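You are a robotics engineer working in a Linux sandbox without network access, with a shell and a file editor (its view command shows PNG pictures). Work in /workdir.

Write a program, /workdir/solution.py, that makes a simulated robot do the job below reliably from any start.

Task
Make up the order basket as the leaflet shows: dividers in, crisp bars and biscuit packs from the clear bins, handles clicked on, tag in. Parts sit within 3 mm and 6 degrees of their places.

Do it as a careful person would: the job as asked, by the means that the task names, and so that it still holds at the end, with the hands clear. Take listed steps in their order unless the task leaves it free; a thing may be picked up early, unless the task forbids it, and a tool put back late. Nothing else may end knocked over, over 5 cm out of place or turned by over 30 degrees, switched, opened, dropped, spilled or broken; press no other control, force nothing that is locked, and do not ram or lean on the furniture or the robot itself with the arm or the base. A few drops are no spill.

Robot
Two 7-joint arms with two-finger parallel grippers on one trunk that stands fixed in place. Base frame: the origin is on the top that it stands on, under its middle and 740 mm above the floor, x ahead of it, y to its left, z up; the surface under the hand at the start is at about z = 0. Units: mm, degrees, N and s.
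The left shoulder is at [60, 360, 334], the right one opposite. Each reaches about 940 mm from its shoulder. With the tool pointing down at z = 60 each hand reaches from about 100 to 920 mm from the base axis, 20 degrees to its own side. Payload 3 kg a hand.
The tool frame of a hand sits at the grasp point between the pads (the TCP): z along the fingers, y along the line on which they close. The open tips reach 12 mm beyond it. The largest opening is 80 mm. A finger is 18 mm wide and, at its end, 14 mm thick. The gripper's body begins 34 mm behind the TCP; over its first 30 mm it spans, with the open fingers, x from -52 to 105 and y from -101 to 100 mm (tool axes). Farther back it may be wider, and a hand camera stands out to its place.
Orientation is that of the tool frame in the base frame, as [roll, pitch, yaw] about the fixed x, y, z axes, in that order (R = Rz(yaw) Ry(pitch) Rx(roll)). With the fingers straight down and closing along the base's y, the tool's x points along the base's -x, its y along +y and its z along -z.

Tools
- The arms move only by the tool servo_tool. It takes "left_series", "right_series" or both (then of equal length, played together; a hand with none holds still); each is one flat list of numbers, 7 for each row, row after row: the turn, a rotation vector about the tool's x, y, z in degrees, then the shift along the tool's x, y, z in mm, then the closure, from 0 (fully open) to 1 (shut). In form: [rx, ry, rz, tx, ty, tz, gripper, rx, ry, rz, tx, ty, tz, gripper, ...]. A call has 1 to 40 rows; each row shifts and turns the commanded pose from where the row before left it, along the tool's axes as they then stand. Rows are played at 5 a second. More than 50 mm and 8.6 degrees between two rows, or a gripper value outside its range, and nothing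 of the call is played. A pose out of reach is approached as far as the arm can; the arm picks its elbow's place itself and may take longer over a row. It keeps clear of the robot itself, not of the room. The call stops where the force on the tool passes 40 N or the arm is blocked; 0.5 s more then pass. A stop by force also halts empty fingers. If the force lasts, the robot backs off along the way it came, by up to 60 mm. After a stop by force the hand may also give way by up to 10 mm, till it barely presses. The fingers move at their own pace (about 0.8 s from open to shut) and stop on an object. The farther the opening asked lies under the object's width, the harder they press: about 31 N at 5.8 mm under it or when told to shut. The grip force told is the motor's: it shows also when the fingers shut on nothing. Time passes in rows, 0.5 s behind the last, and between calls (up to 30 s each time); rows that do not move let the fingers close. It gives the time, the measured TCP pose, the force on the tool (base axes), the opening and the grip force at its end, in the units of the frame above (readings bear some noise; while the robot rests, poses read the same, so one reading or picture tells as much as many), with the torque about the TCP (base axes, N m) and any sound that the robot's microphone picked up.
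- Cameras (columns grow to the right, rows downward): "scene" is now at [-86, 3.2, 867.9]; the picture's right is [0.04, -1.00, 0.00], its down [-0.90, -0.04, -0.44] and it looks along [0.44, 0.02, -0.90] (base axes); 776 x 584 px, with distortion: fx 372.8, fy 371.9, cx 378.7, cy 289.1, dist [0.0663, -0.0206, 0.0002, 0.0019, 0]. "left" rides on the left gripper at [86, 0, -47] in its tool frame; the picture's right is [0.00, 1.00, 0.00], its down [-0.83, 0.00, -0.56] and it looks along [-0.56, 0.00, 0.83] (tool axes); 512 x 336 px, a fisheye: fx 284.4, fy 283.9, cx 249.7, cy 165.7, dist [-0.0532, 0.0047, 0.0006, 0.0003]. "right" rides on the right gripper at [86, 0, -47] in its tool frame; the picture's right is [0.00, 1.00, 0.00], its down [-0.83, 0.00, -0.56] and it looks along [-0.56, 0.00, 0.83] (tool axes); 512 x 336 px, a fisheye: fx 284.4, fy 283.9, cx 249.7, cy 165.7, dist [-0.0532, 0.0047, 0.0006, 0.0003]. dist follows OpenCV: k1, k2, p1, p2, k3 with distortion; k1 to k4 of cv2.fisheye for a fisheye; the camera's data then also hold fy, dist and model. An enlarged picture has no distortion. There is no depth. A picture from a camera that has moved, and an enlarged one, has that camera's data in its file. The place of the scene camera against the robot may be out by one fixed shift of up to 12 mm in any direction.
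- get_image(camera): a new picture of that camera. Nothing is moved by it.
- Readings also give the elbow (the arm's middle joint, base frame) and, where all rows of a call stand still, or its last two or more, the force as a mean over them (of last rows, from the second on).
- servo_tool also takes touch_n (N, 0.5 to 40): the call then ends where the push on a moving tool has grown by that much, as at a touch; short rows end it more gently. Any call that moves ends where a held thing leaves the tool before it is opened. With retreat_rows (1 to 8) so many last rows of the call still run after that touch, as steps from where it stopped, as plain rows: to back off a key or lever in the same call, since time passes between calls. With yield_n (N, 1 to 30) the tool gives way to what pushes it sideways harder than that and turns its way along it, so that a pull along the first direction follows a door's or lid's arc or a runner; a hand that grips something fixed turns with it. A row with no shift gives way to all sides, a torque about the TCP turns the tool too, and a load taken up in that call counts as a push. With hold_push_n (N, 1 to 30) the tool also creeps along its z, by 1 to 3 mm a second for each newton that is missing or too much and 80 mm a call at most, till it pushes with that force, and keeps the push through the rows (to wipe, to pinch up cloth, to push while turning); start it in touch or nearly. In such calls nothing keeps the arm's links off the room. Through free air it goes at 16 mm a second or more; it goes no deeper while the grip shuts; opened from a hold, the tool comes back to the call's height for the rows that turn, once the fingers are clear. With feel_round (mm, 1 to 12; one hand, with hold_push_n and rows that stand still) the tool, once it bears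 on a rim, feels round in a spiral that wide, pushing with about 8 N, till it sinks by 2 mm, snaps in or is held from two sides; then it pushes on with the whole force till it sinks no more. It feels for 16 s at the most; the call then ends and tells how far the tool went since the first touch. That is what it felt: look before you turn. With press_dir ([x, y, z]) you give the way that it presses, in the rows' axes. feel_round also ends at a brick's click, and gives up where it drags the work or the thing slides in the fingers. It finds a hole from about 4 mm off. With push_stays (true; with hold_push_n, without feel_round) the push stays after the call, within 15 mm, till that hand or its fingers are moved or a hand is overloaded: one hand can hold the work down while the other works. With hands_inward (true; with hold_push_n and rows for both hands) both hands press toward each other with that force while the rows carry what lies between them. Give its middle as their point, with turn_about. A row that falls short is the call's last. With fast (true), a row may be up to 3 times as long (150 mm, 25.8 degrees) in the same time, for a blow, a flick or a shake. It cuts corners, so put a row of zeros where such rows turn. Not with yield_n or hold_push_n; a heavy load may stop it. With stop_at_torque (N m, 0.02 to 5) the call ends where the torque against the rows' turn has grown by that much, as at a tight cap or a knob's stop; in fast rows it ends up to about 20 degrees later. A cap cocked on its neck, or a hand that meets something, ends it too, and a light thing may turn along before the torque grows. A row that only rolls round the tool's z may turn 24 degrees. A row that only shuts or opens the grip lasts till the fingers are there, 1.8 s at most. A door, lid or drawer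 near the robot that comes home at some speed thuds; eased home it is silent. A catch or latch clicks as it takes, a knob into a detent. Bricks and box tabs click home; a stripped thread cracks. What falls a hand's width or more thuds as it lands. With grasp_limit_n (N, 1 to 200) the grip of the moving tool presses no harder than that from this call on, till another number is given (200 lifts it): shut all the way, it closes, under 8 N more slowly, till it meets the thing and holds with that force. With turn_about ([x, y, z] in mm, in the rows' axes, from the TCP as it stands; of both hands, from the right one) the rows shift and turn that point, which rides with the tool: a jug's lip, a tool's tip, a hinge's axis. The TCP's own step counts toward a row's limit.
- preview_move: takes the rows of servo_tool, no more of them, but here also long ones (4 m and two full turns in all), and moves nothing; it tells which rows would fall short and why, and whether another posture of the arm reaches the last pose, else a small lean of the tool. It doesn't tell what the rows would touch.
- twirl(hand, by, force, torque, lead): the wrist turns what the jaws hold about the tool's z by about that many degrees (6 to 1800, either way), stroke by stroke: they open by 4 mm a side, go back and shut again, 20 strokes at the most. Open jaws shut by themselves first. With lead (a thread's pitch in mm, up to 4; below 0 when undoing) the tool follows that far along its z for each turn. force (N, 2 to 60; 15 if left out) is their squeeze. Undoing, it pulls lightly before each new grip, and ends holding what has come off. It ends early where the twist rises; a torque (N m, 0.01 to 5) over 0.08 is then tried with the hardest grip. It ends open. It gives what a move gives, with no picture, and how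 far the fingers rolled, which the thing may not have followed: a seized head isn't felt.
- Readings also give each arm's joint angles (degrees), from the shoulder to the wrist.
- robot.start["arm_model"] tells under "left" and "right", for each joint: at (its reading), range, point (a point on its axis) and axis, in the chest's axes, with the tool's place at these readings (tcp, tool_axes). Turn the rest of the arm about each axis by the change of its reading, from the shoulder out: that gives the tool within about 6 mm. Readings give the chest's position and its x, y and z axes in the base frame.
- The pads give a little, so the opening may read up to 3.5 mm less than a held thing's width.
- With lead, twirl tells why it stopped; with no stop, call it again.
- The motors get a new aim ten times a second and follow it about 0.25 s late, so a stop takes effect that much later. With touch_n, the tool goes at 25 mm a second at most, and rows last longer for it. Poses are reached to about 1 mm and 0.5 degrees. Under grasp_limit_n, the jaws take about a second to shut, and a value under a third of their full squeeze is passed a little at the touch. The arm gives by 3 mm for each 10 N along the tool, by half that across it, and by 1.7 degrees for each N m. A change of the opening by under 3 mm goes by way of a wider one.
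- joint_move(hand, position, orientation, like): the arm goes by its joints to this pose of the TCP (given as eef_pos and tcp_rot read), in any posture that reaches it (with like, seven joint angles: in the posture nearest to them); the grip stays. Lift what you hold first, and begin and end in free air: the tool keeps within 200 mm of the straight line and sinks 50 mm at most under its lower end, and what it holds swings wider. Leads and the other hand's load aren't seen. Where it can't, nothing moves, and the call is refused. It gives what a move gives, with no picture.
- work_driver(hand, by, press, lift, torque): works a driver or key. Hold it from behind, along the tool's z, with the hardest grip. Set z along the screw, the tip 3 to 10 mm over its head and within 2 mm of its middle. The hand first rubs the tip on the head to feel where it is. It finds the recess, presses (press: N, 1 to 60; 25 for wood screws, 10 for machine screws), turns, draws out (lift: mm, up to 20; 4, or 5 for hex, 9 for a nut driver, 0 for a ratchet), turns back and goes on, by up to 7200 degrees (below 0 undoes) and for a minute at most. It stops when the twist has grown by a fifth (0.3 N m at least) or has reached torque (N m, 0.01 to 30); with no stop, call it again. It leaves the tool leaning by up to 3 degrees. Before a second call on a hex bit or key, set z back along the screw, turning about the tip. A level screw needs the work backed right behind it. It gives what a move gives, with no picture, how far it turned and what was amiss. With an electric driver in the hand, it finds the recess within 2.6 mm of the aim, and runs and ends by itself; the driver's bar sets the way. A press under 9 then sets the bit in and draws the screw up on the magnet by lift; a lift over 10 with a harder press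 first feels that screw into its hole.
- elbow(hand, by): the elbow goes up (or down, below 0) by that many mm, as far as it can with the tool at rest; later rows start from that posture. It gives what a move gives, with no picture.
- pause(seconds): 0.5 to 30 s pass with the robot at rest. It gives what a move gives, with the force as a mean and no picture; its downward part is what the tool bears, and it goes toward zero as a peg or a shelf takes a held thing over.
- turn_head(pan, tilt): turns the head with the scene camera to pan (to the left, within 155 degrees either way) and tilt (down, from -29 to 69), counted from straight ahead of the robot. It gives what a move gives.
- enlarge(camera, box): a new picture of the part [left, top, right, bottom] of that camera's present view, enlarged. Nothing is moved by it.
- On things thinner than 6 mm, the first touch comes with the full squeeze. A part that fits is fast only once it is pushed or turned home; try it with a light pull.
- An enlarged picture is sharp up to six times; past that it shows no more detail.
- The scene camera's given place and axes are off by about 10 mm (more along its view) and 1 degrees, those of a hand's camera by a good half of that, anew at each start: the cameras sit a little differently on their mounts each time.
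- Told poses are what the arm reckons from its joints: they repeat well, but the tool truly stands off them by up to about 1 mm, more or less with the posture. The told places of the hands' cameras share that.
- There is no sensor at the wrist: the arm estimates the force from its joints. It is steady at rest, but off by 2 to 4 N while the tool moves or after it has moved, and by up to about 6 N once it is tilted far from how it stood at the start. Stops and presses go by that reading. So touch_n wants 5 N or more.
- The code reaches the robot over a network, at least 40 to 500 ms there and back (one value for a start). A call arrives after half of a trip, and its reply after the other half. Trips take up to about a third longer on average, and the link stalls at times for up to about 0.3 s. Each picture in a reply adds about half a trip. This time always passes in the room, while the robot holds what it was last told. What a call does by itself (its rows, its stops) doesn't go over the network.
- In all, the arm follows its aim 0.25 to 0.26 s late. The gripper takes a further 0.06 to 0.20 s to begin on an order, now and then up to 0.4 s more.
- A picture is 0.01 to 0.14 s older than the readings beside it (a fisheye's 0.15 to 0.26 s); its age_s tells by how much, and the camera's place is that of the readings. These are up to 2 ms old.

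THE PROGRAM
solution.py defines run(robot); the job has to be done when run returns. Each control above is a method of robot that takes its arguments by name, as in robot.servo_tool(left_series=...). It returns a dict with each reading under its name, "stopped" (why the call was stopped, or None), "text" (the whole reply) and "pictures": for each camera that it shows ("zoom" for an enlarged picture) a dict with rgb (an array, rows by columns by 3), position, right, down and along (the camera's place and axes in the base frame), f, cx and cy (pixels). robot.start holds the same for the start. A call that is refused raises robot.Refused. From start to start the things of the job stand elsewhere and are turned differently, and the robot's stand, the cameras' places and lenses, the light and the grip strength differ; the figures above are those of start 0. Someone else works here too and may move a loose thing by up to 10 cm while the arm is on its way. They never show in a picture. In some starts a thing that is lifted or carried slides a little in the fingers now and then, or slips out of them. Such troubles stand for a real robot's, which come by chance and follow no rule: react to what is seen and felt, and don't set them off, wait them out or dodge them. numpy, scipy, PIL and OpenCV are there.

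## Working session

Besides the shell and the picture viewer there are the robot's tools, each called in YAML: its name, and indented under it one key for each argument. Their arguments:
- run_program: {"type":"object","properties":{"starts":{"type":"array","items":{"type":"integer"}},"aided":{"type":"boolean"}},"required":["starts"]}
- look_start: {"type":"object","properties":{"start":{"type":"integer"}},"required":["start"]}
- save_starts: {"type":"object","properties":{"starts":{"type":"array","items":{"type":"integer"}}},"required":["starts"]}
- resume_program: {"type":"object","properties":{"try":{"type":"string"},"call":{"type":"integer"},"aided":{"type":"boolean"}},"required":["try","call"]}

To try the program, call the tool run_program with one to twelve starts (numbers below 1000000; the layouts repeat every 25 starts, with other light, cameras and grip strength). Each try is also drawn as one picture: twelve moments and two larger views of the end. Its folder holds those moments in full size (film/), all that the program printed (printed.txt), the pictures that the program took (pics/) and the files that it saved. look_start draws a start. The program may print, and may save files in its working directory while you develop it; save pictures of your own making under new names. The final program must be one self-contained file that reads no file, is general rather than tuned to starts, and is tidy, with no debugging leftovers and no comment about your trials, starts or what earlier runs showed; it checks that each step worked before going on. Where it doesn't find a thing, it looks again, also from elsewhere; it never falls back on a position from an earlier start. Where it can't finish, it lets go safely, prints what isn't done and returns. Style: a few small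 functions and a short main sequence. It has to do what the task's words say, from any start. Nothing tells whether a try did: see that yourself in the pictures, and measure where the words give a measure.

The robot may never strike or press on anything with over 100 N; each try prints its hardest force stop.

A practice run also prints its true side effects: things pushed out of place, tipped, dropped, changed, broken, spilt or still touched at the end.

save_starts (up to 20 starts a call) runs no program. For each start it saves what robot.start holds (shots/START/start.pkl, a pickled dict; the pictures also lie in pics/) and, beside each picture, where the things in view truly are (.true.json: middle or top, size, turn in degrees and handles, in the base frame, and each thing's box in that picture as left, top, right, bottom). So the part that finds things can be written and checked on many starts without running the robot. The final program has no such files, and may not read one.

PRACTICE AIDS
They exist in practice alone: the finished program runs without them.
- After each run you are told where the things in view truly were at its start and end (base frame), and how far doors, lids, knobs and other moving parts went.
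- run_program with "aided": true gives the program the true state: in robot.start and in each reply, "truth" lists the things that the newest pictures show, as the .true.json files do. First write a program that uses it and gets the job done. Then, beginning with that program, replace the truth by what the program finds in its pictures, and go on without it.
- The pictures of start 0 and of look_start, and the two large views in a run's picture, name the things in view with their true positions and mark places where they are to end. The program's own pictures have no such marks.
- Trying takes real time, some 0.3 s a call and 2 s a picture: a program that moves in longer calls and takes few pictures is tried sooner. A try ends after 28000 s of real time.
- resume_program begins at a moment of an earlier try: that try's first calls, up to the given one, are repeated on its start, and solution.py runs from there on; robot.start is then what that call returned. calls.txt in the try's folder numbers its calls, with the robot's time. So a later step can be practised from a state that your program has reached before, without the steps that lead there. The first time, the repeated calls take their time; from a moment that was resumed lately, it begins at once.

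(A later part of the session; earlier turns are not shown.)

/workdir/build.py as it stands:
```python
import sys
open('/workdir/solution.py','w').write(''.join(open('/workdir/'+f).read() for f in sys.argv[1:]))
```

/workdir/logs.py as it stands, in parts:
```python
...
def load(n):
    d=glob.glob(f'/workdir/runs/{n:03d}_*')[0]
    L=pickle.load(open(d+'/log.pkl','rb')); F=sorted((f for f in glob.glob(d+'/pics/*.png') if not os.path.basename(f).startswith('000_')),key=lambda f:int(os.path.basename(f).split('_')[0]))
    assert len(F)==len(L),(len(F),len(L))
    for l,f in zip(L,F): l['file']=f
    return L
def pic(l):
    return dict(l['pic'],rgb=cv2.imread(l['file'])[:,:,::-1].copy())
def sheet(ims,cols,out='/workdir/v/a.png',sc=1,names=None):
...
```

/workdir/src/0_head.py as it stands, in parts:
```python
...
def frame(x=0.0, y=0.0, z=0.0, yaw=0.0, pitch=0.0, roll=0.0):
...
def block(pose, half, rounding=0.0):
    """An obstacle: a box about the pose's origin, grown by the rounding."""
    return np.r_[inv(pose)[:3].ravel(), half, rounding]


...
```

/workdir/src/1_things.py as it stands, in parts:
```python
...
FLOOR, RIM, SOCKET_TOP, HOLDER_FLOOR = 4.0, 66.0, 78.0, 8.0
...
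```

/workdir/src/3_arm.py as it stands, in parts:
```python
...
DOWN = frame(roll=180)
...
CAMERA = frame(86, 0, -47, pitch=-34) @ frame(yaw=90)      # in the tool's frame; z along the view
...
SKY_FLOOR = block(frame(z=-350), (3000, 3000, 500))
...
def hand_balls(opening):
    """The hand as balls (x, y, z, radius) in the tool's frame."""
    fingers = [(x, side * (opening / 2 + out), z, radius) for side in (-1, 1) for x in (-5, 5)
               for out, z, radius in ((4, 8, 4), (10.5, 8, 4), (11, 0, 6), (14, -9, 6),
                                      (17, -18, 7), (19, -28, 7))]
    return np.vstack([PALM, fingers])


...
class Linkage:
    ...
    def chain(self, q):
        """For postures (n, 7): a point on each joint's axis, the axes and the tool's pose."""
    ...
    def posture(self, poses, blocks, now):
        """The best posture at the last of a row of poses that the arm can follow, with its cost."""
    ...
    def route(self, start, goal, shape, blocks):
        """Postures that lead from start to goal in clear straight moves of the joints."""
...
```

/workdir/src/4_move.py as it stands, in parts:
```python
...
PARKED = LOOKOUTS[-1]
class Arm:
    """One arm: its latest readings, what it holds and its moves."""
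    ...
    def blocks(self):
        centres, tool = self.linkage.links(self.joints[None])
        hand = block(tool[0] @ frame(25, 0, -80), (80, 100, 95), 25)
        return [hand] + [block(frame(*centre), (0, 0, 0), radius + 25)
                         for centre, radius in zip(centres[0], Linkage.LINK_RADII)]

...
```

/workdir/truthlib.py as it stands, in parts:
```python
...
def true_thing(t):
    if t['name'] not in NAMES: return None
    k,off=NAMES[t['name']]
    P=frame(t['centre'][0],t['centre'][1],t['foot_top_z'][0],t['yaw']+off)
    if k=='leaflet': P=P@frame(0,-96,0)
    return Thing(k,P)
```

```bash
cd /workdir; cat devsrc/exp3.py; cat logs.py truthlib.py an.py; cat plan_test.py gaps.py
```

```text
class Job:
    def __init__(self, robot):
        self.robot = robot
        self.arms = [Arm(robot, "left"), Arm(robot, "right")]
        self.things, self.placed = [], []
        self.absorb()

    def absorb(self):
        for t in self.robot.truth or []:
            new = true_thing(t)
            if not new: continue
            if any(a.held and a.held.kind == new.kind and gap(a.pose @ a.in_hand, new.pose) < 60 for a in self.arms):
                a=[a for a in self.arms if a.held][0]
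                P=a.pose@a.in_hand; say('  in hand truth', t['centre'], t['yaw'], t['tilt'], 'model', carry(P,np.array([[0,0,KINDS[new.kind].solids and max(m[2]+h[2] for m,h in KINDS[new.kind].solids)/2]]))[0], heading(P))
                continue
            old = sorted([o for o in self.things if o.kind == new.kind and not any(a.held is o for a in self.arms)], key=lambda o: gap(o.pose, new.pose))
            full = len([o for o in self.things if o.kind == new.kind]) >= (KINDS[new.kind].count if new.kind in KINDS else 9)
            if old and (gap(old[0].pose, new.pose) < 25 or full):
                if 0: say('  moved', new.kind, old[0].pose[:3,3], new.pose[:3,3], t['tilt'])
                if abs((heading(new.pose)-heading(old[0].pose)+180)%360-180)>90: new.pose=new.pose@frame(yaw=180)
                old[0].pose = new.pose; old[0].tilt=t['tilt']; old[0].t=t
            else:
                self.things.append(new)

    def look(self, camera, tag):
        self.robot.tag = tag
        a=[a for a in self.arms if a.held]
        self.robot.extra = dict(things=[(t.kind,t.pose.copy()) for t in self.things], held=(a[0].held.kind,a[0].in_hand) if a else None)
        self.robot.get_image(camera=camera); self.absorb()

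    @property
    def basket(self):
        return next(t for t in self.things if t.kind == "basket")

    def obstacles(self, without=None):
        return [b for thing in self.things if thing is not without for b in thing.blocks()]

    def hover(self, arm, way, without):
        other = next(a for a in self.arms if a is not arm)
        other.park(self.obstacles(arm.held) + arm.blocks())
        found = arm.linkage.posture(between(way.poses, 2), self.obstacles(without), arm.joints)
        if not found: raise Trouble("no posture")
        arm.travel(found[0], self.obstacles(arm.held) + other.blocks(), way.poses[-1])
        say('  hover', arm.side, arm.joints, 'asked', found[0])

    def pick(self, plan):
        arm, thing = plan.arm, plan.thing
        arm.grip(plan.pick.opening)
        self.hover(arm, plan.pick, thing)
        before = thing.pose.copy()
        self.look(arm.side, 'pick '+thing.kind)
        if gap(before, thing.pose) > 6: raise Trouble('moved')
        low, clear, top = [thing.pose @ inv(before) @ p for p in plan.pick.poses]
        arm.go(clear)
        arm.go(low, speed=30, touch_n=8)
        say('  low err', arm.pose[:3,3]-low[:3,3], turn_between(low, arm.pose), arm.joints)
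        arm.grip(0, grasp_limit_n=200 if KINDS[thing.kind].stands else LIMIT)
        say('  shut', arm.opening, arm.reply[arm.side+'_finger_force'], arm.force)
        if arm.opening < plan.hold.width - 5 or arm.opening < 1:
            arm.grip(plan.pick.opening); arm.go(clear, top); raise Trouble('empty')
        flip = min((0,180), key=lambda f: norm(turn_between(thing.pose @ frame(yaw=f) @ plan.hold.tool(), low)))
        arm.held, arm.in_hand = thing, inv(plan.hold.tool())
        arm.go(clear, speed=60); arm.go(top)

    def put(self, plan, place):
        arm, thing = plan.arm, plan.thing
        before = self.basket.pose.copy()
        self.hover(arm, plan.put, thing)
        self.look(arm.side, 'put '+thing.kind)
        low, clear, top = [self.basket.pose @ inv(before) @ p for p in plan.put.poses]
        arm.go(clear)
        self.look(arm.side, 'putlow '+thing.kind)
        say('  clear err', arm.pose[:3,3]-clear[:3,3], turn_between(clear, arm.pose), arm.joints, arm.force)
        if KINDS[thing.kind].stands:
            arm.move(raised(low, -3), speed=30, touch_n=8)
            say('  touch', arm.pose[:3,3]-low[:3,3], arm.force, arm.opening)
            if thing.kind == 'handle':
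                for f in (15, 25, 35):
                    if arm.pose[2,3]-low[2,3] < 0.5: break
                    arm.move(raised(low, -10), speed=10, touch_n=f)
                    say('  push', f, arm.pose[:3,3]-low[:3,3], arm.force, arm.opening)
                z=arm.pose.copy()
                arm.move(raised(z, 6), speed=10, touch_n=7)
                say('  pull', arm.pose[:3,3]-low[:3,3], arm.force, arm.opening)
                arm.move(z, speed=10)
        else:
            arm.go(low, speed=30, touch_n=8)
            say('  low err', arm.pose[:3,3]-low[:3,3], turn_between(low, arm.pose), arm.joints)
        thing.pose = self.basket.pose @ place
        arm.held = None
        arm.grip(plan.put.opening)
        arm.go(clear, speed=60); arm.go(top)
        self.look(arm.side, 'check '+thing.kind)
        err = inv(self.basket.pose @ place) @ thing.pose
        say('  RESULT', thing.kind, err[:3,3], (heading(err)+90)%180-90, getattr(thing,'tilt',None))
        self.placed.append(thing)

LIMIT = 10

def run(robot):
    job = Job(robot)
    HIGH = block(frame(z=-230), (3000, 3000, 500))
    left, right = job.arms
    for arm in job.arms: arm.move(raised(arm.pose, max(1, 350-arm.pose[2,3])))
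    for arm, other in (job.arms, job.arms[::-1]):
        arm.park([HIGH] + other.blocks())
    job.look('scene', 'survey')
    for arm, other in (job.arms, job.arms[::-1]):
        for q in LOOKOUTS[::-1] if arm is right else LOOKOUTS[-2::-1]:
            if np.abs(q-arm.joints).max()>5: arm.travel(q, [HIGH]+other.blocks())
            job.look(arm.side, 'survey')
        if arm is left: arm.park([HIGH]+other.blocks())
    for arm, other in (job.arms[::-1], job.arms):
        n=0
        for turn, u in ((0,-100),(-90,0),(0,100),(90,0)):
            target = (job.basket.pose @ frame(u,0,RIM))[:3,3]
            back = np.degrees(np.arctan2(*(arm.linkage.points[0]-target)[1::-1]))
            for pitch in (20,0,34,-10):
                T = frame(*target, back+turn) @ DOWN @ frame(pitch=pitch-34) @ frame(yaw=90) @ frame(z=-360) @ inv(CAMERA)
                f = arm.linkage.posture([T], [HIGH]+other.blocks(), arm.joints)
                if f and f[1]<2: break
            else: say('no view',arm.side,turn,u); continue
            arm.travel(f[0],[HIGH]+other.blocks(),T); job.look(arm.side,'calib'); n+=1
            if turn==-90: job.look(arm.side,'again')
        say(arm.side,n,'views')
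        if arm is right: arm.park([HIGH]+other.blocks())
import glob,pickle,cv2,numpy as np,os
def load(n):
    d=glob.glob(f'/workdir/runs/{n:03d}_*')[0]
    L=pickle.load(open(d+'/log.pkl','rb')); F=sorted((f for f in glob.glob(d+'/pics/*.png') if not os.path.basename(f).startswith('000_')),key=lambda f:int(os.path.basename(f).split('_')[0]))
    assert len(F)==len(L),(len(F),len(L))
    for l,f in zip(L,F): l['file']=f
    return L
def pic(l):
    return dict(l['pic'],rgb=cv2.imread(l['file'])[:,:,::-1].copy())
def sheet(ims,cols,out='/workdir/v/a.png',sc=1,names=None):
    h=max(i.shape[0] for i in ims); w=max(i.shape[1] for i in ims); o=[]
    for k,i in enumerate(ims):
        c=np.zeros((h,w,3),np.uint8); c[:i.shape[0],:i.shape[1]]=i if i.ndim==3 else i[...,None]
        if sc!=1: c=cv2.resize(c,None,fx=sc,fy=sc,interpolation=cv2.INTER_CUBIC if sc>1 else cv2.INTER_AREA)
        if names: cv2.putText(c,str(names[k]),(4,14),0,0.45,(255,255,0),1)
        o.append(c)
    while len(o)%cols: o.append(o[0]*0)
    cv2.imwrite(out,np.vstack([np.hstack(o[k:k+cols]) for k in range(0,len(o),cols)])[:,:,::-1])
NAMES={'small order basket':('basket',0),'basket divider':('divider',0),'pick-up tag':('tag',0),'crisp bar':('bar',90),'milk biscuit pack':('milk',90),'peach biscuit pack':('peach',90),'clip-on handle':('handle',90),'leaflet':('leaflet',0),'grooved post':('post',0)}
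def true_thing(t):
    if t['name'] not in NAMES: return None
    k,off=NAMES[t['name']]
    P=frame(t['centre'][0],t['centre'][1],t['foot_top_z'][0],t['yaw']+off)
    if k=='leaflet': P=P@frame(0,-96,0)
    return Thing(k,P)
import numpy as np, cv2, pickle
from scipy.spatial.transform import Rotation as Rot
from scipy.optimize import least_squares
from scipy.ndimage import map_coordinates
def campose(p,fix=np.zeros(6)):
    R=np.array([p['right'],p['down'],p['along']]).T
    R=Rot.from_matrix(R).as_matrix()
    return R@Rot.from_rotvec(fix[3:],degrees=True).as_matrix(), np.array(p['position'])+R@fix[:3]
def proj(p,P,fix=np.zeros(6)):
    R,t=campose(p,fix); v=(np.atleast_2d(P)-t)@R
    m=p.get('model'); x,y,z=v.T
    if m=='fisheye':
        r=np.hypot(x,y)+1e-9; th=np.arctan2(r,z); k=p['dist']; t2=th*th
        s=th*(1+t2*(k[0]+t2*(k[1]+t2*(k[2]+t2*k[3]))))/r; a,b=x*s,y*s
    else:
        a,b=x/z,y/z
        if m=='radial':
            k=p['dist']; r2=a*a+b*b; s=1+r2*(k[0]+r2*(k[1]+r2*k[4]))
            a,b=a*s+2*k[2]*a*b+k[3]*(r2+2*a*a), b*s+k[2]*(r2+2*b*b)+2*k[3]*a*b
    return np.stack([p['cx']+p['f']*a,p['cy']+p.get('fy',p['f'])*b],1)
def rect(p,O,ex,ey,nx,ny,fix=np.zeros(6)):
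    g=np.mgrid[0:ny,0:nx]; P=np.array(O)+g[1].reshape(-1,1)*np.array(ex)+g[0].reshape(-1,1)*np.array(ey)
    uv=proj(p,P,fix).astype(np.float32).reshape(ny,nx,2)
    return cv2.remap(np.ascontiguousarray(p['rgb'][:,:,::-1]),uv[...,0],uv[...,1],cv2.INTER_CUBIC)
def load(n):
    import glob
    return pickle.load(open(glob.glob(f'/workdir/runs/{n:03d}_*/log.pkl')[0],'rb'))
import json,pickle,sys,time
for f in ('src/0_head.py','src/1_things.py','src/3_arm.py','src/4_move.py','src/5_plan.py','truthlib.py'): exec(open(f).read())
def alltruth(s):
    th=[]
    for ss in (s,s+25):
      for c in ['scene','left','right']:
        try: d=json.load(open(f'shots/{ss}/pics/000_{c}.true.json'))
        except: continue
        for t in d['things']:
            if not any(o['name']==t['name'] and norm(np.subtract(o['centre'],t['centre']))<15 for o in th): th.append(t)
    return th
class R: pass
if __name__=='__main__':
  for s in map(int,sys.argv[1:]):
    r=R(); r.start=pickle.load(open(f'shots/{s}/start.pkl','rb')); W=[x for x in map(true_thing,alltruth(s)) if x]
    arms=[Arm(r,h) for h in('left','right')]
    for a in arms: a.joints=Arm.PARKED
    basket=[t for t in W if t.kind=='basket'][0]; done=[]; print('==',s); T0=time.time()
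    for kind,place in ORDER:
        t0=time.time(); todo=[t for t in W if t.kind==kind and t not in done]
        if not todo: continue
        best=plan_carry({a:0 for a in arms},todo,basket.pose@place,lambda t:[b for x in W if x is not t for b in x.blocks()])
        if not best:
            left=[t for t in W if t.kind==kind and t not in done]
            print(kind,'NO PLAN',[t.pose[:2,3].tolist() for t in left],'%.1fs'%(time.time()-t0))
            if left: left[0].pose=basket.pose@place; done.append(left[0])
            continue
        p=best; seated=basket.pose@place@p.hold.tool(); rel=inv(p.thing.pose)@p.pick.poses[0]
        if p.cost-p.put.cost>3.5 or len(sys.argv)==2: print(kind,p.thing.pose[:2,3],p.arm.side[0],'cost %.1f pick %.1f put %.1f'%(p.cost,p.pick.cost,p.put.cost),'hold',p.hold.grip[0,3],p.hold.pitch,p.hold.width,'op %.0f'%p.pick.opening,'drop %.0f'%(p.put.poses[0][2,3]-seated[2,3]),*[p.arm.linkage.posture(between(w.poses,2),[TABLE],Arm.PARKED)[0].astype(int) for w in(p.pick,p.put)],'%.1fs'%(time.time()-t0))
        p.thing.pose=basket.pose@place; done.append(p.thing)
    print('total %.0fs'%(time.time()-T0))
import json,sys
for f in ('src/0_head.py','src/1_things.py','src/3_arm.py','truthlib.py'): exec(open(f).read())
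def alltruth(s):
    th=[]
    for ss in (s,s+25):
      for c in ['scene','left','right']:
        try: d=json.load(open(f'shots/{ss}/pics/000_{c}.true.json'))
        except: continue
        for t in d['things']:
            if not any(o['name']==t['name'] and norm(np.subtract(o['centre'],t['centre']))<15 for o in th): th.append(t)
    return th
def bx(t): return block(frame(*t['centre'],t['yaw']),np.array(t['size'])/2)
if __name__=='__main__':
  names=set()
  for s in range(25):
    T=alltruth(s); out=[]
    for t in T:
        names.add((t['name'],tuple(t['size'])))
        th=true_thing(t)
        if not th or th.kind not in('bar','milk','peach','handle'): continue
        k=KINDS[th.kind]; G=th.pose@frame(0,0,k.grip_z)@DOWN
        for o in T:
            if o is t or o['name'] in ('crisp bar','basket divider'): continue
            inside = 'bin' in o['name'] and t['foot_top_z'][0]==4
            if inside: continue
            c=[hand_clearance([G@frame(yaw=f)@frame(z=-z) for z in (0,50,100)],hand_balls(k.width+12),[bx(o)]).min() for f in (0,180)]
            if max(c)<15: out.append('%s-%s %.0f'%(th.kind,o['name'][-14:],max(c)))
    from collections import Counter
    c=Counter(true_thing(t).kind for t in T if true_thing(t))
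    print(s,[c[k] for k in KINDS],out)
  for n in sorted(names): print(n)
```

```bash
cd /workdir; sed -i "s/def load(n):/def load(n,s='*'):/; s#runs/{n:03d}_\*#runs/{n:03d}_start{s}#" logs.py; cat > t4.py <<'E'
from logs import *
L=load(13,9)
print([(l['name'],l['tag']) for l in L]); print(L[1]['pic']); print(L[1]['truth'][0])
os.system('rm -f v/a.png')
sheet([pic(l)['rgb'] for l in L[1:13]],3,names=[l['name']+' '+l['tag'] for l in L[1:13]])
E
python3 t4.py; cat runs/013_start13/printed.txt; cat runs/013_start16/printed.txt
```

```text
[('scene', 'survey'), ('left', 'survey'), ('left', 'survey'), ('left', 'survey'), ('right', 'survey'), ('right', 'survey'), ('right', 'survey'), ('right', 'survey'), ('right', 'calib'), ('right', 'calib'), ('right', 'again'), ('right', 'calib'), ('right', 'calib'), ('left', 'calib'), ('left', 'calib'), ('left', 'again'), ('left', 'calib'), ('left', 'calib')]
{'position': array([378.9, 586.5, 527.2]), 'right': array([-0.5737,  0.819 ,  0.0045]), 'down': array([0.8185, 0.5731, 0.039 ]), 'along': array([ 0.0293,  0.0261, -0.9992]), 'f': 284.4, 'cx': 249.7, 'cy': 165.7, 'fy': 283.9, 'dist': array([-0.0532,  0.0047,  0.0006,  0.0003]), 'model': 'fisheye', 'age_s': 0.193}
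{'name': 'small order basket', 'centre': [344.0, -195.0, 39.0], 'size': [372.0, 177.0, 78.0], 'yaw': -96.0, 'tilt': 0, 'foot_top_z': [0.0, 78.0]}
[36 t=64] right 4 views
Traceback (most recent call last):
  File "solution.py", line 371, in travel
    reply = self.robot.joint_move(hand=self.side, position=self.aim[:3, 3].tolist(),
  File "solution.py", line 640, in call
    r=f(**kw)
Refused: it found no way there; nothing moved

During handling of the above exception, another exception occurred:

Traceback (most recent call last):
  File "solution.py", line 657, in run
    try: _run(SPY)
         ~~~~^^^^^
  File "solution.py", line 625, in run
    arm.travel(f[0],[HIGH]+other.blocks(),T); job.look(arm.side,'calib'); n+=1
    ~~~~~~~~~~^^^^^^^^^^^^^^^^^^^^^^^^^^^^^^
  File "solution.py", line 375, in travel
    raise Trouble("the move was refused: %s" % refusal)
<run_path>.Trouble: the move was refused: it found no way there; nothing moved
Traceback (most recent call last):
  File "solution.py", line 371, in travel
    reply = self.robot.joint_move(hand=self.side, position=self.aim[:3, 3].tolist(),
  File "solution.py", line 640, in call
    r=f(**kw)
Refused: it found no way there; nothing moved

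During handling of the above exception, another exception occurred:

Traceback (most recent call last):
  File "solution.py", line 657, in run
    try: _run(SPY)
         ~~~~^^^^^
  File "solution.py", line 625, in run
    arm.travel(f[0],[HIGH]+other.blocks(),T); job.look(arm.side,'calib'); n+=1
    ~~~~~~~~~~^^^^^^^^^^^^^^^^^^^^^^^^^^^^^^
  File "solution.py", line 375, in travel
    raise Trouble("the move was refused: %s" % refusal)
<run_path>.Trouble: the move was refused: it found no way there; nothing moved

[41 t=75] end; cpu 1.4
[37 t=70] right 4 views
   [42 joint_move t=83] {'stopped': 'stopped (left hand): the arm was blocked', 'stopped (left hand)': 'the arm was blocked'}
Traceback (most recent call last):
  File "solution.py", line 657, in run
    try: _run(SPY)
         ~~~~^^^^^
  File "solution.py", line 625, in run
    arm.travel(f[0],[HIGH]+other.blocks(),T); job.look(arm.side,'calib'); n+=1
    ~~~~~~~~~~^^^^^^^^^^^^^^^^^^^^^^^^^^^^^^
  File "solution.py", line 377, in travel
    raise Trouble("the arm was stopped: %s" % reply["stopped"])
<run_path>.Trouble: the arm was stopped: stopped (left hand): the arm was blocked; the commanded pose is now the measured one
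Traceback (most recent call last):
  File "solution.py", line 657, in run
    try: _run(SPY)
         ~~~~^^^^^
  File "solution.py", line 625, in run
    arm.travel(f[0],[HIGH]+other.blocks(),T); job.look(arm.side,'calib'); n+=1
    ~~~~~~~~~~^^^^^^^^^^^^^^^^^^^^^^^^^^^^^^
  File "solution.py", line 377, in travel
    raise Trouble("the arm was stopped: %s" % reply["stopped"])
<run_path>.Trouble: the arm was stopped: stopped (left hand): the arm was blocked; the commanded pose is now the measured one

[42 t=83] end; cpu 1.5
```

View /workdir/v/a.png

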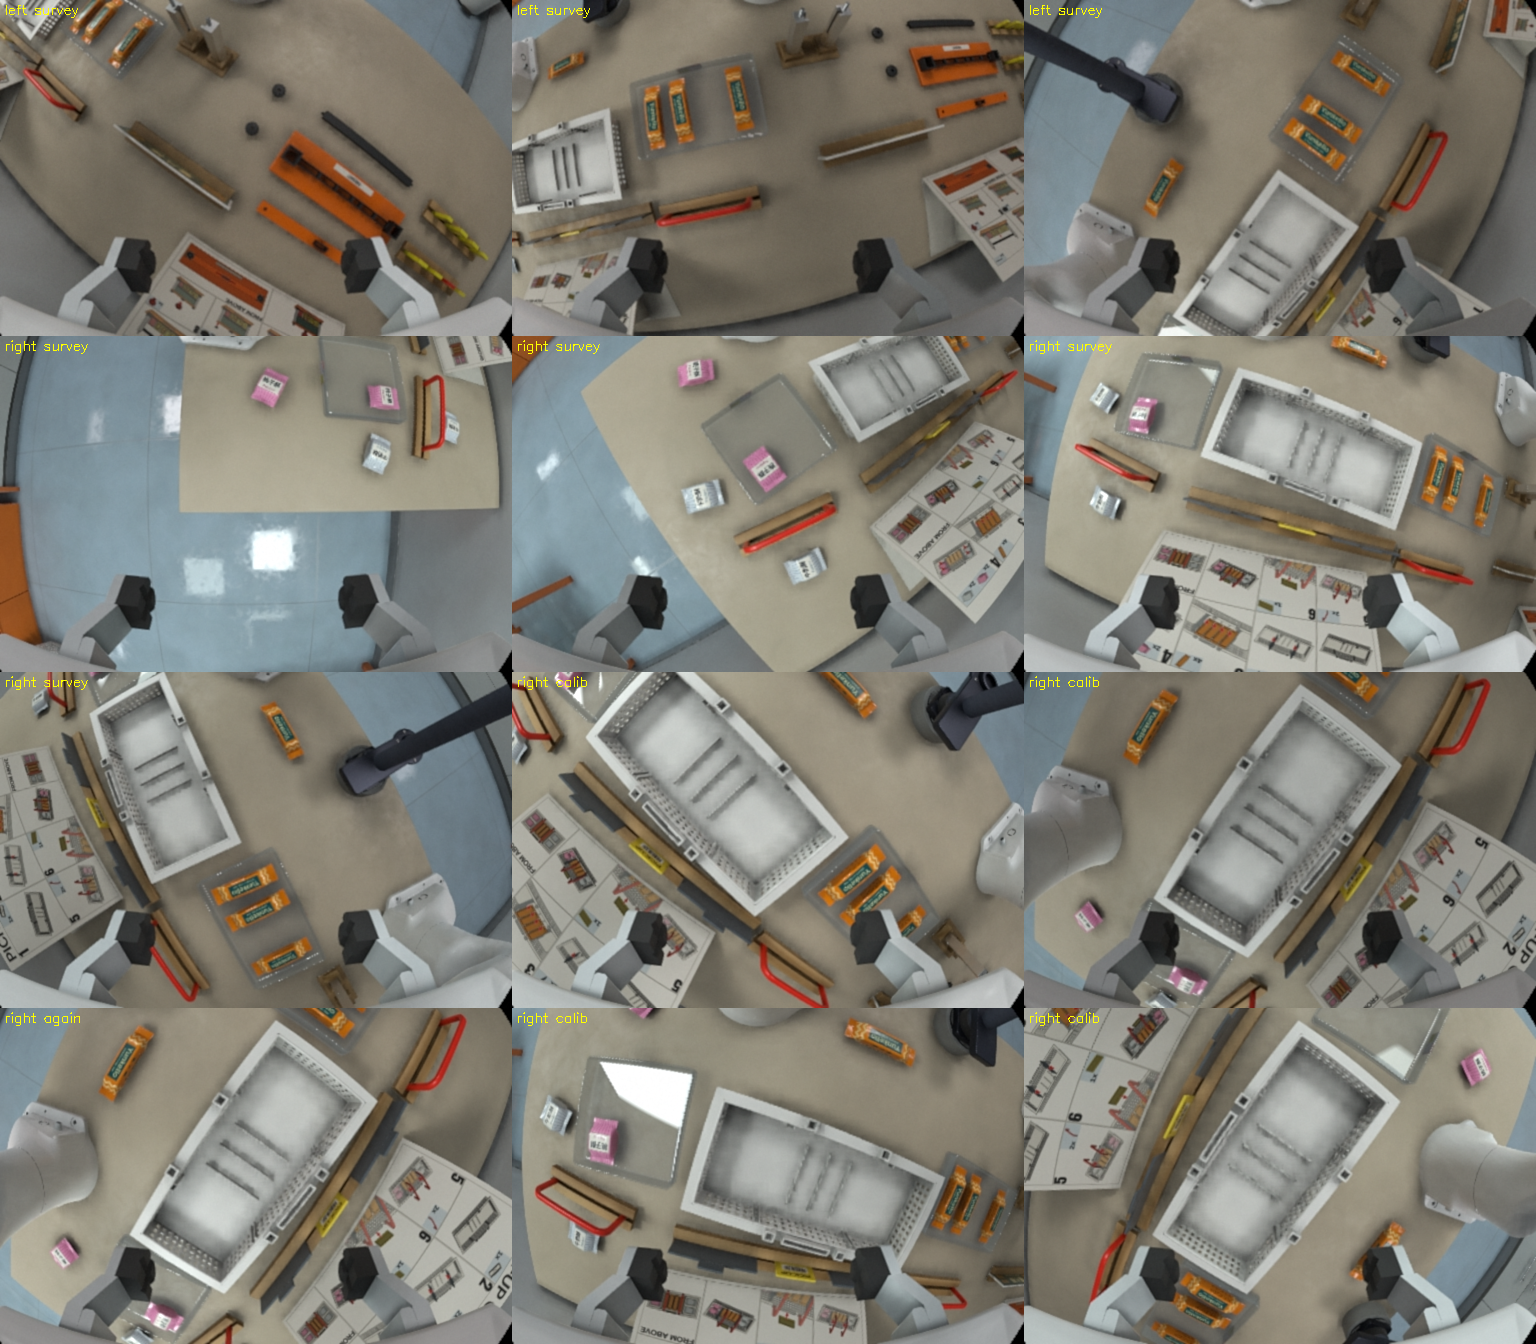

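View /workdir/v/lay.png

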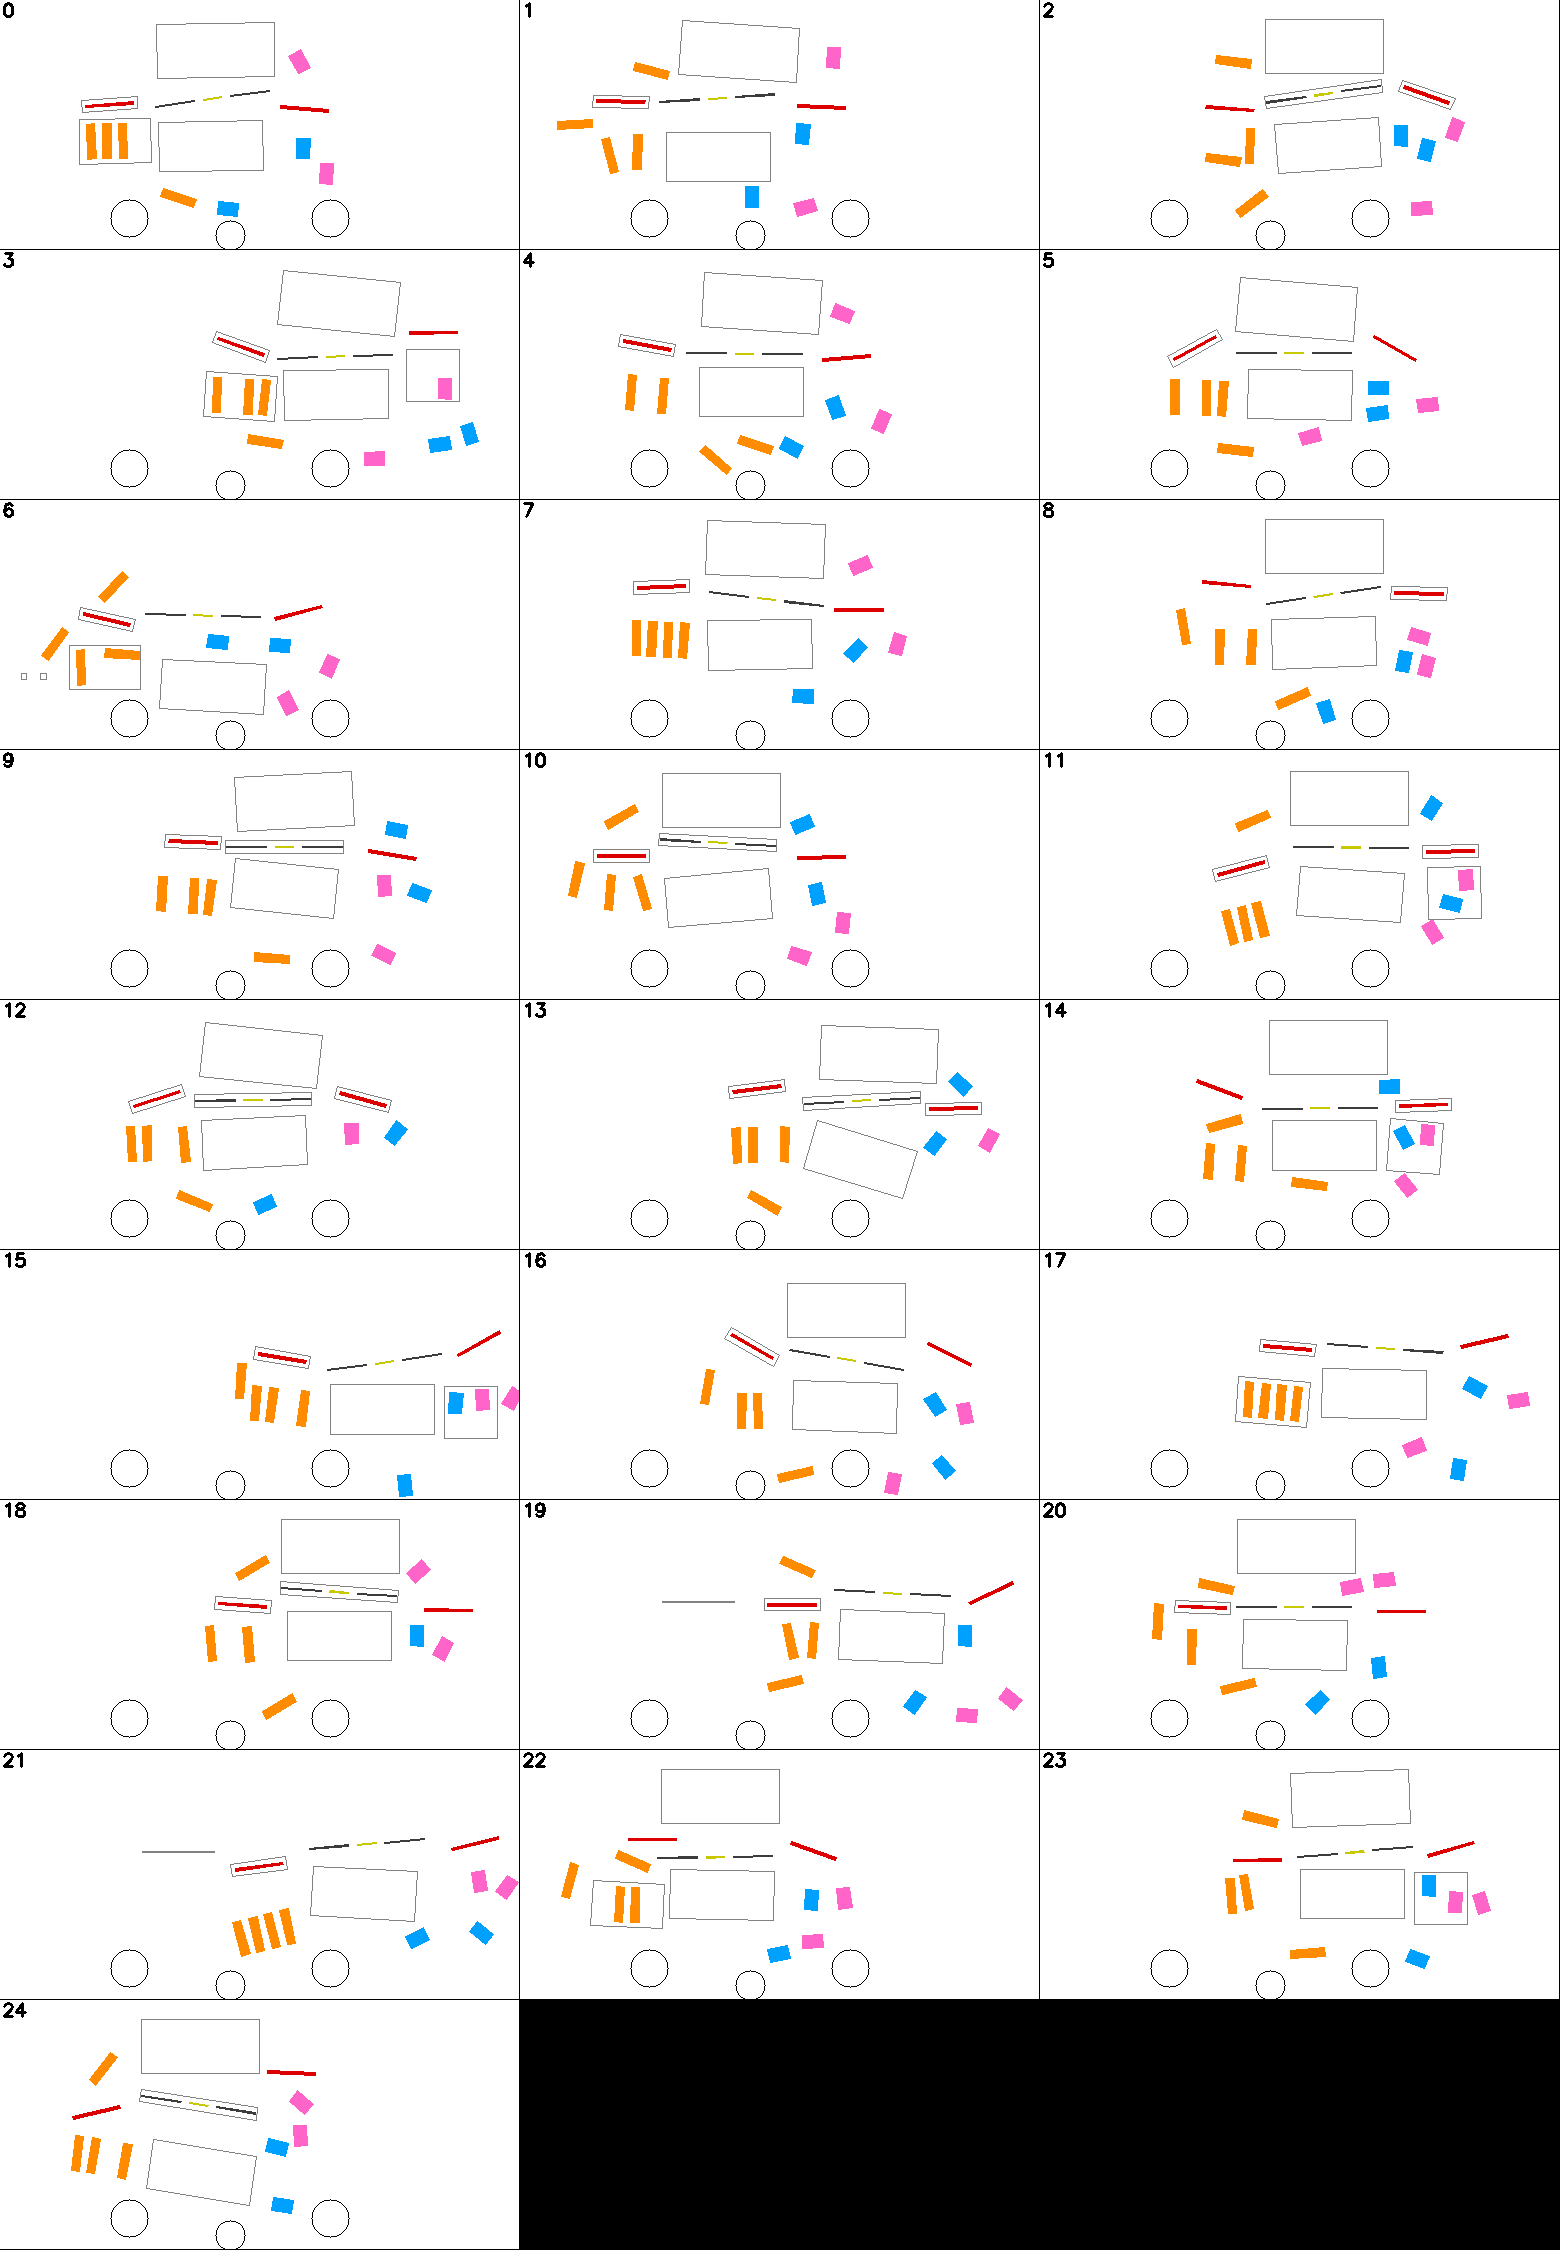

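```bash
cd /workdir; ls runs/013_start16 runs/013_start16/film; tail -8 runs/013_start16/calls.txt | cut -c1-400; tail -6 runs/013_start13/calls.txt | cut -c1-400; cat > t4.py <<'E'
from logs import *
import glob
F=sorted(glob.glob('runs/013_start16/film/*.png'))[-2:]+sorted(glob.glob('runs/013_start13/film/*.png'))[-2:]
os.system('rm -f v/a.png')
ims=[cv2.imread(f)[:,:,::-1] for f in F]; print(ims[0].shape)
sheet(ims,2,names=F)
E
python3 t4.py
```

```text
runs/013_start16:
calls.txt
film
film.png
log.pkl
pics
printed.txt
solution.py

runs/013_start16/film:
00_0s.png
01_6s.png
02_16s.png
03_22s.png
04_28s.png
05_41s.png
06_47s.png
07_59s.png
08_65s.png
09_70s.png
10_83s.png
11_83s.png
35 67.7 s joint_move
36 69.8 s joint_move
37 70.3 s get_image
38 73.0 s joint_move
39 75.5 s joint_move
40 78.0 s joint_move
41 80.5 s joint_move
42 82.6 s joint_move
35 64.0 s joint_move
36 64.4 s get_image
37 66.9 s joint_move
38 69.3 s joint_move
39 71.7 s joint_move
40 74.6 s joint_move
(400, 640, 3)
```

View /workdir/v/a.png

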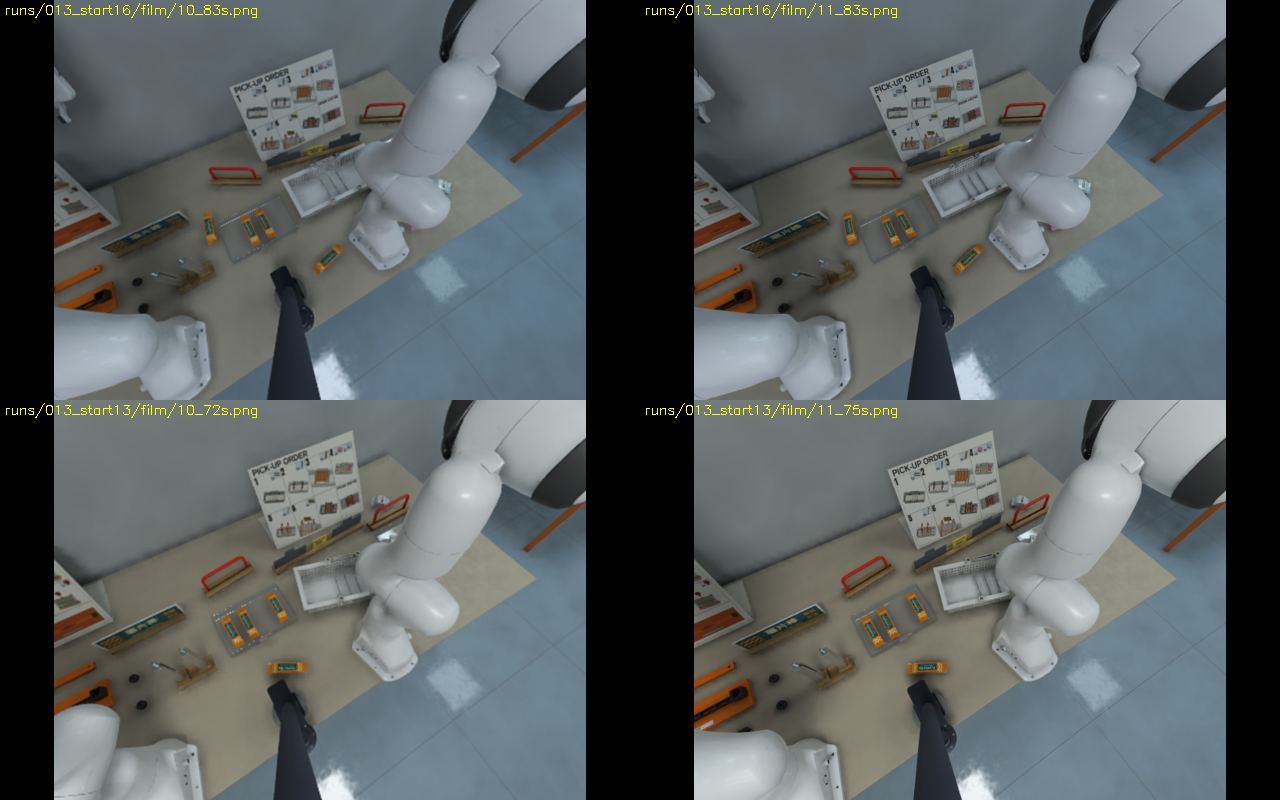

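```bash
cd /workdir; cat > t4.py <<'E'
import pickle,sys
from logs import *
for f in ('src/0_head.py','src/1_things.py','src/3_arm.py','src/4_move.py','src/5_plan.py','truthlib.py'): exec(open(f).read())
class R: pass
for s in (16,13,9,20):
    r=R(); r.start=pickle.load(open(f'shots/{s}/start.pkl','rb'))
    L=load(13,s); B=[true_thing(t) for t in L[0]['truth'] if t['name']=='small order basket'][0]
    arm,other=[Arm(r,h) for h in('left','right')]
    arm.joints=other.joints=PARKED
    HIGH = block(frame(z=-230), (3000, 3000, 500))
    for turn,u in ((0,-100),(-90,0),(0,100),(90,0)):
        target = (B.pose @ frame(u,0,RIM))[:3,3]
        back = np.degrees(np.arctan2(*(arm.linkage.points[0]-target)[1::-1]))
        for pitch in (20,0,34,-10):
            T = frame(*target, back+turn) @ DOWN @ frame(pitch=pitch-34) @ frame(yaw=90) @ frame(z=-360) @ inv(CAMERA)
            f = arm.linkage.posture([T], [HIGH]+other.blocks(), arm.joints)
            if f and f[1]<2: break
        else: print('no view'); continue
        print(s,turn,T[:3,3].round(),f[0].round(),f[1])
        try:
            way=arm.linkage.route(arm.joints,f[0],hand_balls(80),[HIGH]+other.blocks()+[SKY_FLOOR])
            stops=[arm.joints]+way
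            steps = np.vstack([np.linspace(a, b, int(np.abs(b - a)[:6].max() / 65) + 2)[1:] for a, b in zip(stops, stops[1:])])
            for q in steps: print('    ',q.round(),arm.linkage.chain(q[None])[2][0][:3,3].round())
        except Trouble as e: print(e)
        arm.joints=f[0]
        if s in (16,13): break
E
python3 t4.py
```

```text
16 0 [ 275. -218.  342.] [72. 26. -3. 79.  1. 96. -1.] 0.14305986675146162
     [-36.   9.  -1.  93.   0. 107.  -0.] [462. 661. 414.]
     [ 18.  17.  -2.  86.   1. 101.  -1.] [599. 202. 381.]
     [72. 26. -3. 79.  1. 96. -1.] [ 275. -218.  342.]
13 0 [ 291. -277.  342.] [ 73.  44.  -5.  50.   3. 107.  -1.] 0.19761974153082143
     [-36.  15.  -2.  83.   1. 110.  -0.] [485. 679. 425.]
     [ 19.  29.  -4.  66.   2. 109.  -1.] [647. 187. 390.]
     [ 73.  44.  -5.  50.   3. 107.  -1.] [ 291. -277.  342.]
9 0 [342. -77. 342.] [ 55.   7.   3. 105.  -0.  87.   0.] 0.10992297942066974
     [-42.   2.   1. 102.  -0. 104.   0.] [414. 667. 408.]
     [  6.   5.   2. 104.  -0.  96.   0.] [551. 290. 375.]
     [ 55.   7.   3. 105.  -0.  87.   0.] [342. -77. 342.]
9 -90 [ 364. -185.  342.] [ 73.  13.  -7. 101. -20.  68. -79.] 0.3986703892803807
     [ 73.  13.  -7. 101. -20.  68. -79.] [ 364. -185.  342.]
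9 0 [ 325. -274.  342.] [ 68.  49.  -1.  41.   1. 110.  -0.] 0.7161030334205958
     [ 68.  49.  -1.  41.   1. 110.  -0.] [ 325. -274.  342.]
9 90 [ 324. -205.  342.] [ 59.  13.   1. 100.  21.  69.  78.] 0.412892145793584
     [ 59.  13.   1. 100.  21.  69.  78.] [ 324. -205.  342.]
20 0 [310.  29. 342.] [ 23. -12.  29. 127.   5.  84.  -5.] 0.23780436019922882
     [-34.  -6.  14. 113.   2.  98.  -2.] [469. 494. 396.]
     [ 23. -12.  29. 127.   5.  84.  -5.] [310.  29. 342.]
20 -90 [341. -78. 342.] [ 67.  -4.  -4. 123. -23.  65. -76.] 0.3991798895705951
     [ 67.  -4.  -4. 123. -23.  65. -76.] [341. -78. 342.]
20 0 [ 311. -169.  342.] [67. 19. -3. 88.  1. 92. -1.] 0.12885391992330086
     [67. 19. -3. 88.  1. 92. -1.] [ 311. -169.  342.]
20 90 [ 303. -100.  342.] [ 58.  -4.  -2. 123.  22.  64.  76.] 0.42111976293272163
     [ 58.  -4.  -2. 123.  22.  64.  76.] [ 303. -100.  342.]
```

```bash
cd /workdir; cat > devsrc/exp4.py <<'E'


def run(robot):
    for k in ('left_eef_pos','left_tcp_rot','left_joint angles','right_eef_pos','right_joint angles','left_elbow','left_wrist_force','text'): print(k, robot.start.get(k))
    robot.turn_head(pan=40, tilt=35)
    robot.get_image(camera='scene'); robot.get_image(camera='left')
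E
python3 build.py src/0_head.py devsrc/exp4.py
```

```text
(no output)
```

resume_program:
  try: "013_start16"
  call: 42

```text
start 16: the program ran to its end; ended at 86 s after 3 calls; force stops 0; side effects: none; picture: runs/014_start16/film.png
truly, at the start (base frame, mm): small order basket middle [279.0, -339.0, 39.0], turned -92.0 degrees; basket divider middle [471.0, -213.0, 46.0], turned -100.0 degrees; basket divider middle [424.0, -478.0, 46.0], turned -100.0 degrees; pick-up tag middle [448.0, -345.0, 34.0], turned -100.0 degrees; crisp bar middle [350.0, 152.0, 14.0], turned 80.0 degrees; crisp bar middle [265.0, 29.0, 18.0], turned -91.0 degrees; crisp bar middle [265.0, -28.0, 18.0], turned -88.0 degrees; crisp bar middle [37.0, -164.0, 14.0], turned 13.0 degrees; milk biscuit pack middle [64.0, -692.0, 15.0], turned 132.0 degrees; milk biscuit pack middle [288.0, -661.0, 19.0], turned -57.0 degrees; peach biscuit pack middle [5.0, -510.0, 15.0], turned -101.0 degrees; peach biscuit pack middle [256.0, -768.0, 19.0], turned -80.0 degrees; clip-on handle middle [494.0, -8.0, 53.0], turned -30.0 degrees; clip-on handle middle [467.0, -712.0, 53.0], turned -27.0 degrees; left handle holder middle [494.0, -8.0, 10.0], turned -120.0 degrees; leaflet middle [624.0, -345.0, 133.0], turned -90.0 degrees
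truly, at the end (base frame, mm): small order basket middle [279.0, -339.0, 39.0], turned -92.0 degrees; basket divider middle [471.0, -213.0, 46.0], turned -100.0 degrees; basket divider middle [424.0, -478.0, 46.0], turned -100.0 degrees; pick-up tag middle [448.0, -345.0, 34.0], turned -100.0 degrees; crisp bar middle [350.0, 152.0, 14.0], turned 80.0 degrees; crisp bar middle [265.0, 29.0, 18.0], turned -91.0 degrees; crisp bar middle [265.0, -28.0, 18.0], turned -88.0 degrees; crisp bar middle [37.0, -164.0, 14.0], turned 13.0 degrees; milk biscuit pack middle [64.0, -692.0, 15.0], turned 132.0 degrees; milk biscuit pack middle [288.0, -661.0, 19.0], turned -57.0 degrees; peach biscuit pack middle [5.0, -510.0, 15.0], turned -101.0 degrees; peach biscuit pack middle [256.0, -768.0, 19.0], turned -80.0 degrees; clip-on handle middle [494.0, -8.0, 53.0], turned -30.0 degrees; clip-on handle middle [467.0, -712.0, 53.0], turned -27.0 degrees; name board middle [425.0, 335.0, 44.0], turned -90.0 degrees; name board holder middle [425.0, 335.0, 10.0], turned -90.0 degrees
left_eef_pos [606.2, 326.4, 394.7]
left_tcp_rot [176.8, -24.6, 178.3]
left_joint angles [15.6, 15.2, -13.2, 87.1, 0.5, 102.7, -0.2]
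right_eef_pos [60.6, -799.8, 442.1]
right_joint angles [-81.6, 0.0, -8.3, 100.1, -0.1, 112.0, 0.0]
left_elbow [220.2, 334.9, 618.0]
left_wrist_force [-1.7, -1.3, 0.1]
text clock: 82.6
left_eef_pos: [606.2, 326.4, 394.7]
left_tcp_rot: [176.8, -24.6, 178.3]
left_wrist_force: [-1.7, -1.3, 0.1]
left_ft_torque: [-0.02, -0.33, -0.12]
left_opening: 80.0
left_finger_force: 0.0
left_joint angles: [15.6, 15.2, -13.2, 87.1, 0.5, 102.7, -0.2]
left_elbow: [220.2, 334.9, 618.0]
right_eef_pos: [60.6, -799.8, 442.1]
right_tcp_rot: [-179.9, -32.0, 90.2]
right_wrist_force: [-0.8, 1.1, -1.5]
right_ft_torque: [-0.07, -0.08, -0.17]
right_opening: 80.0
right_finger_force: 0.1
right_joint angles: [-81.6, 0.0, -8.3, 100.1, -0.1, 112.0, 0.0]
right_elbow: [60.0, -442.9, 650.0]
the left wrist leant on something, up to 155 N
chest position: [-0.0, -0.1, 334.0]
chest axes: [[1.0, -0.0004, 0.0], [0.0004, 1.0, 0.0], [0.0, 0.0, 1.0]]
head pan, tilt: [-29.8, 63.4]
stops so far: 1
stopped (left hand): the arm was blocked; the commanded pose is now the measured one
```

```bash
cd /workdir; ls runs/014_start16/pics; cat > t4.py <<'E'
from logs import *
import glob
F=sorted(f for f in glob.glob('runs/014_start16/pics/*.png') if '000_' not in f)
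os.system('rm -f v/a.png')
ims=[cv2.imread(f)[:,:,::-1] for f in F]; print(F)
sheet(ims,2,names=F)
E
python3 t4.py
```

```text
059_scene.json
059_scene.png
060_left.json
060_left.png
['runs/014_start16/pics/059_scene.png', 'runs/014_start16/pics/060_left.png']
```

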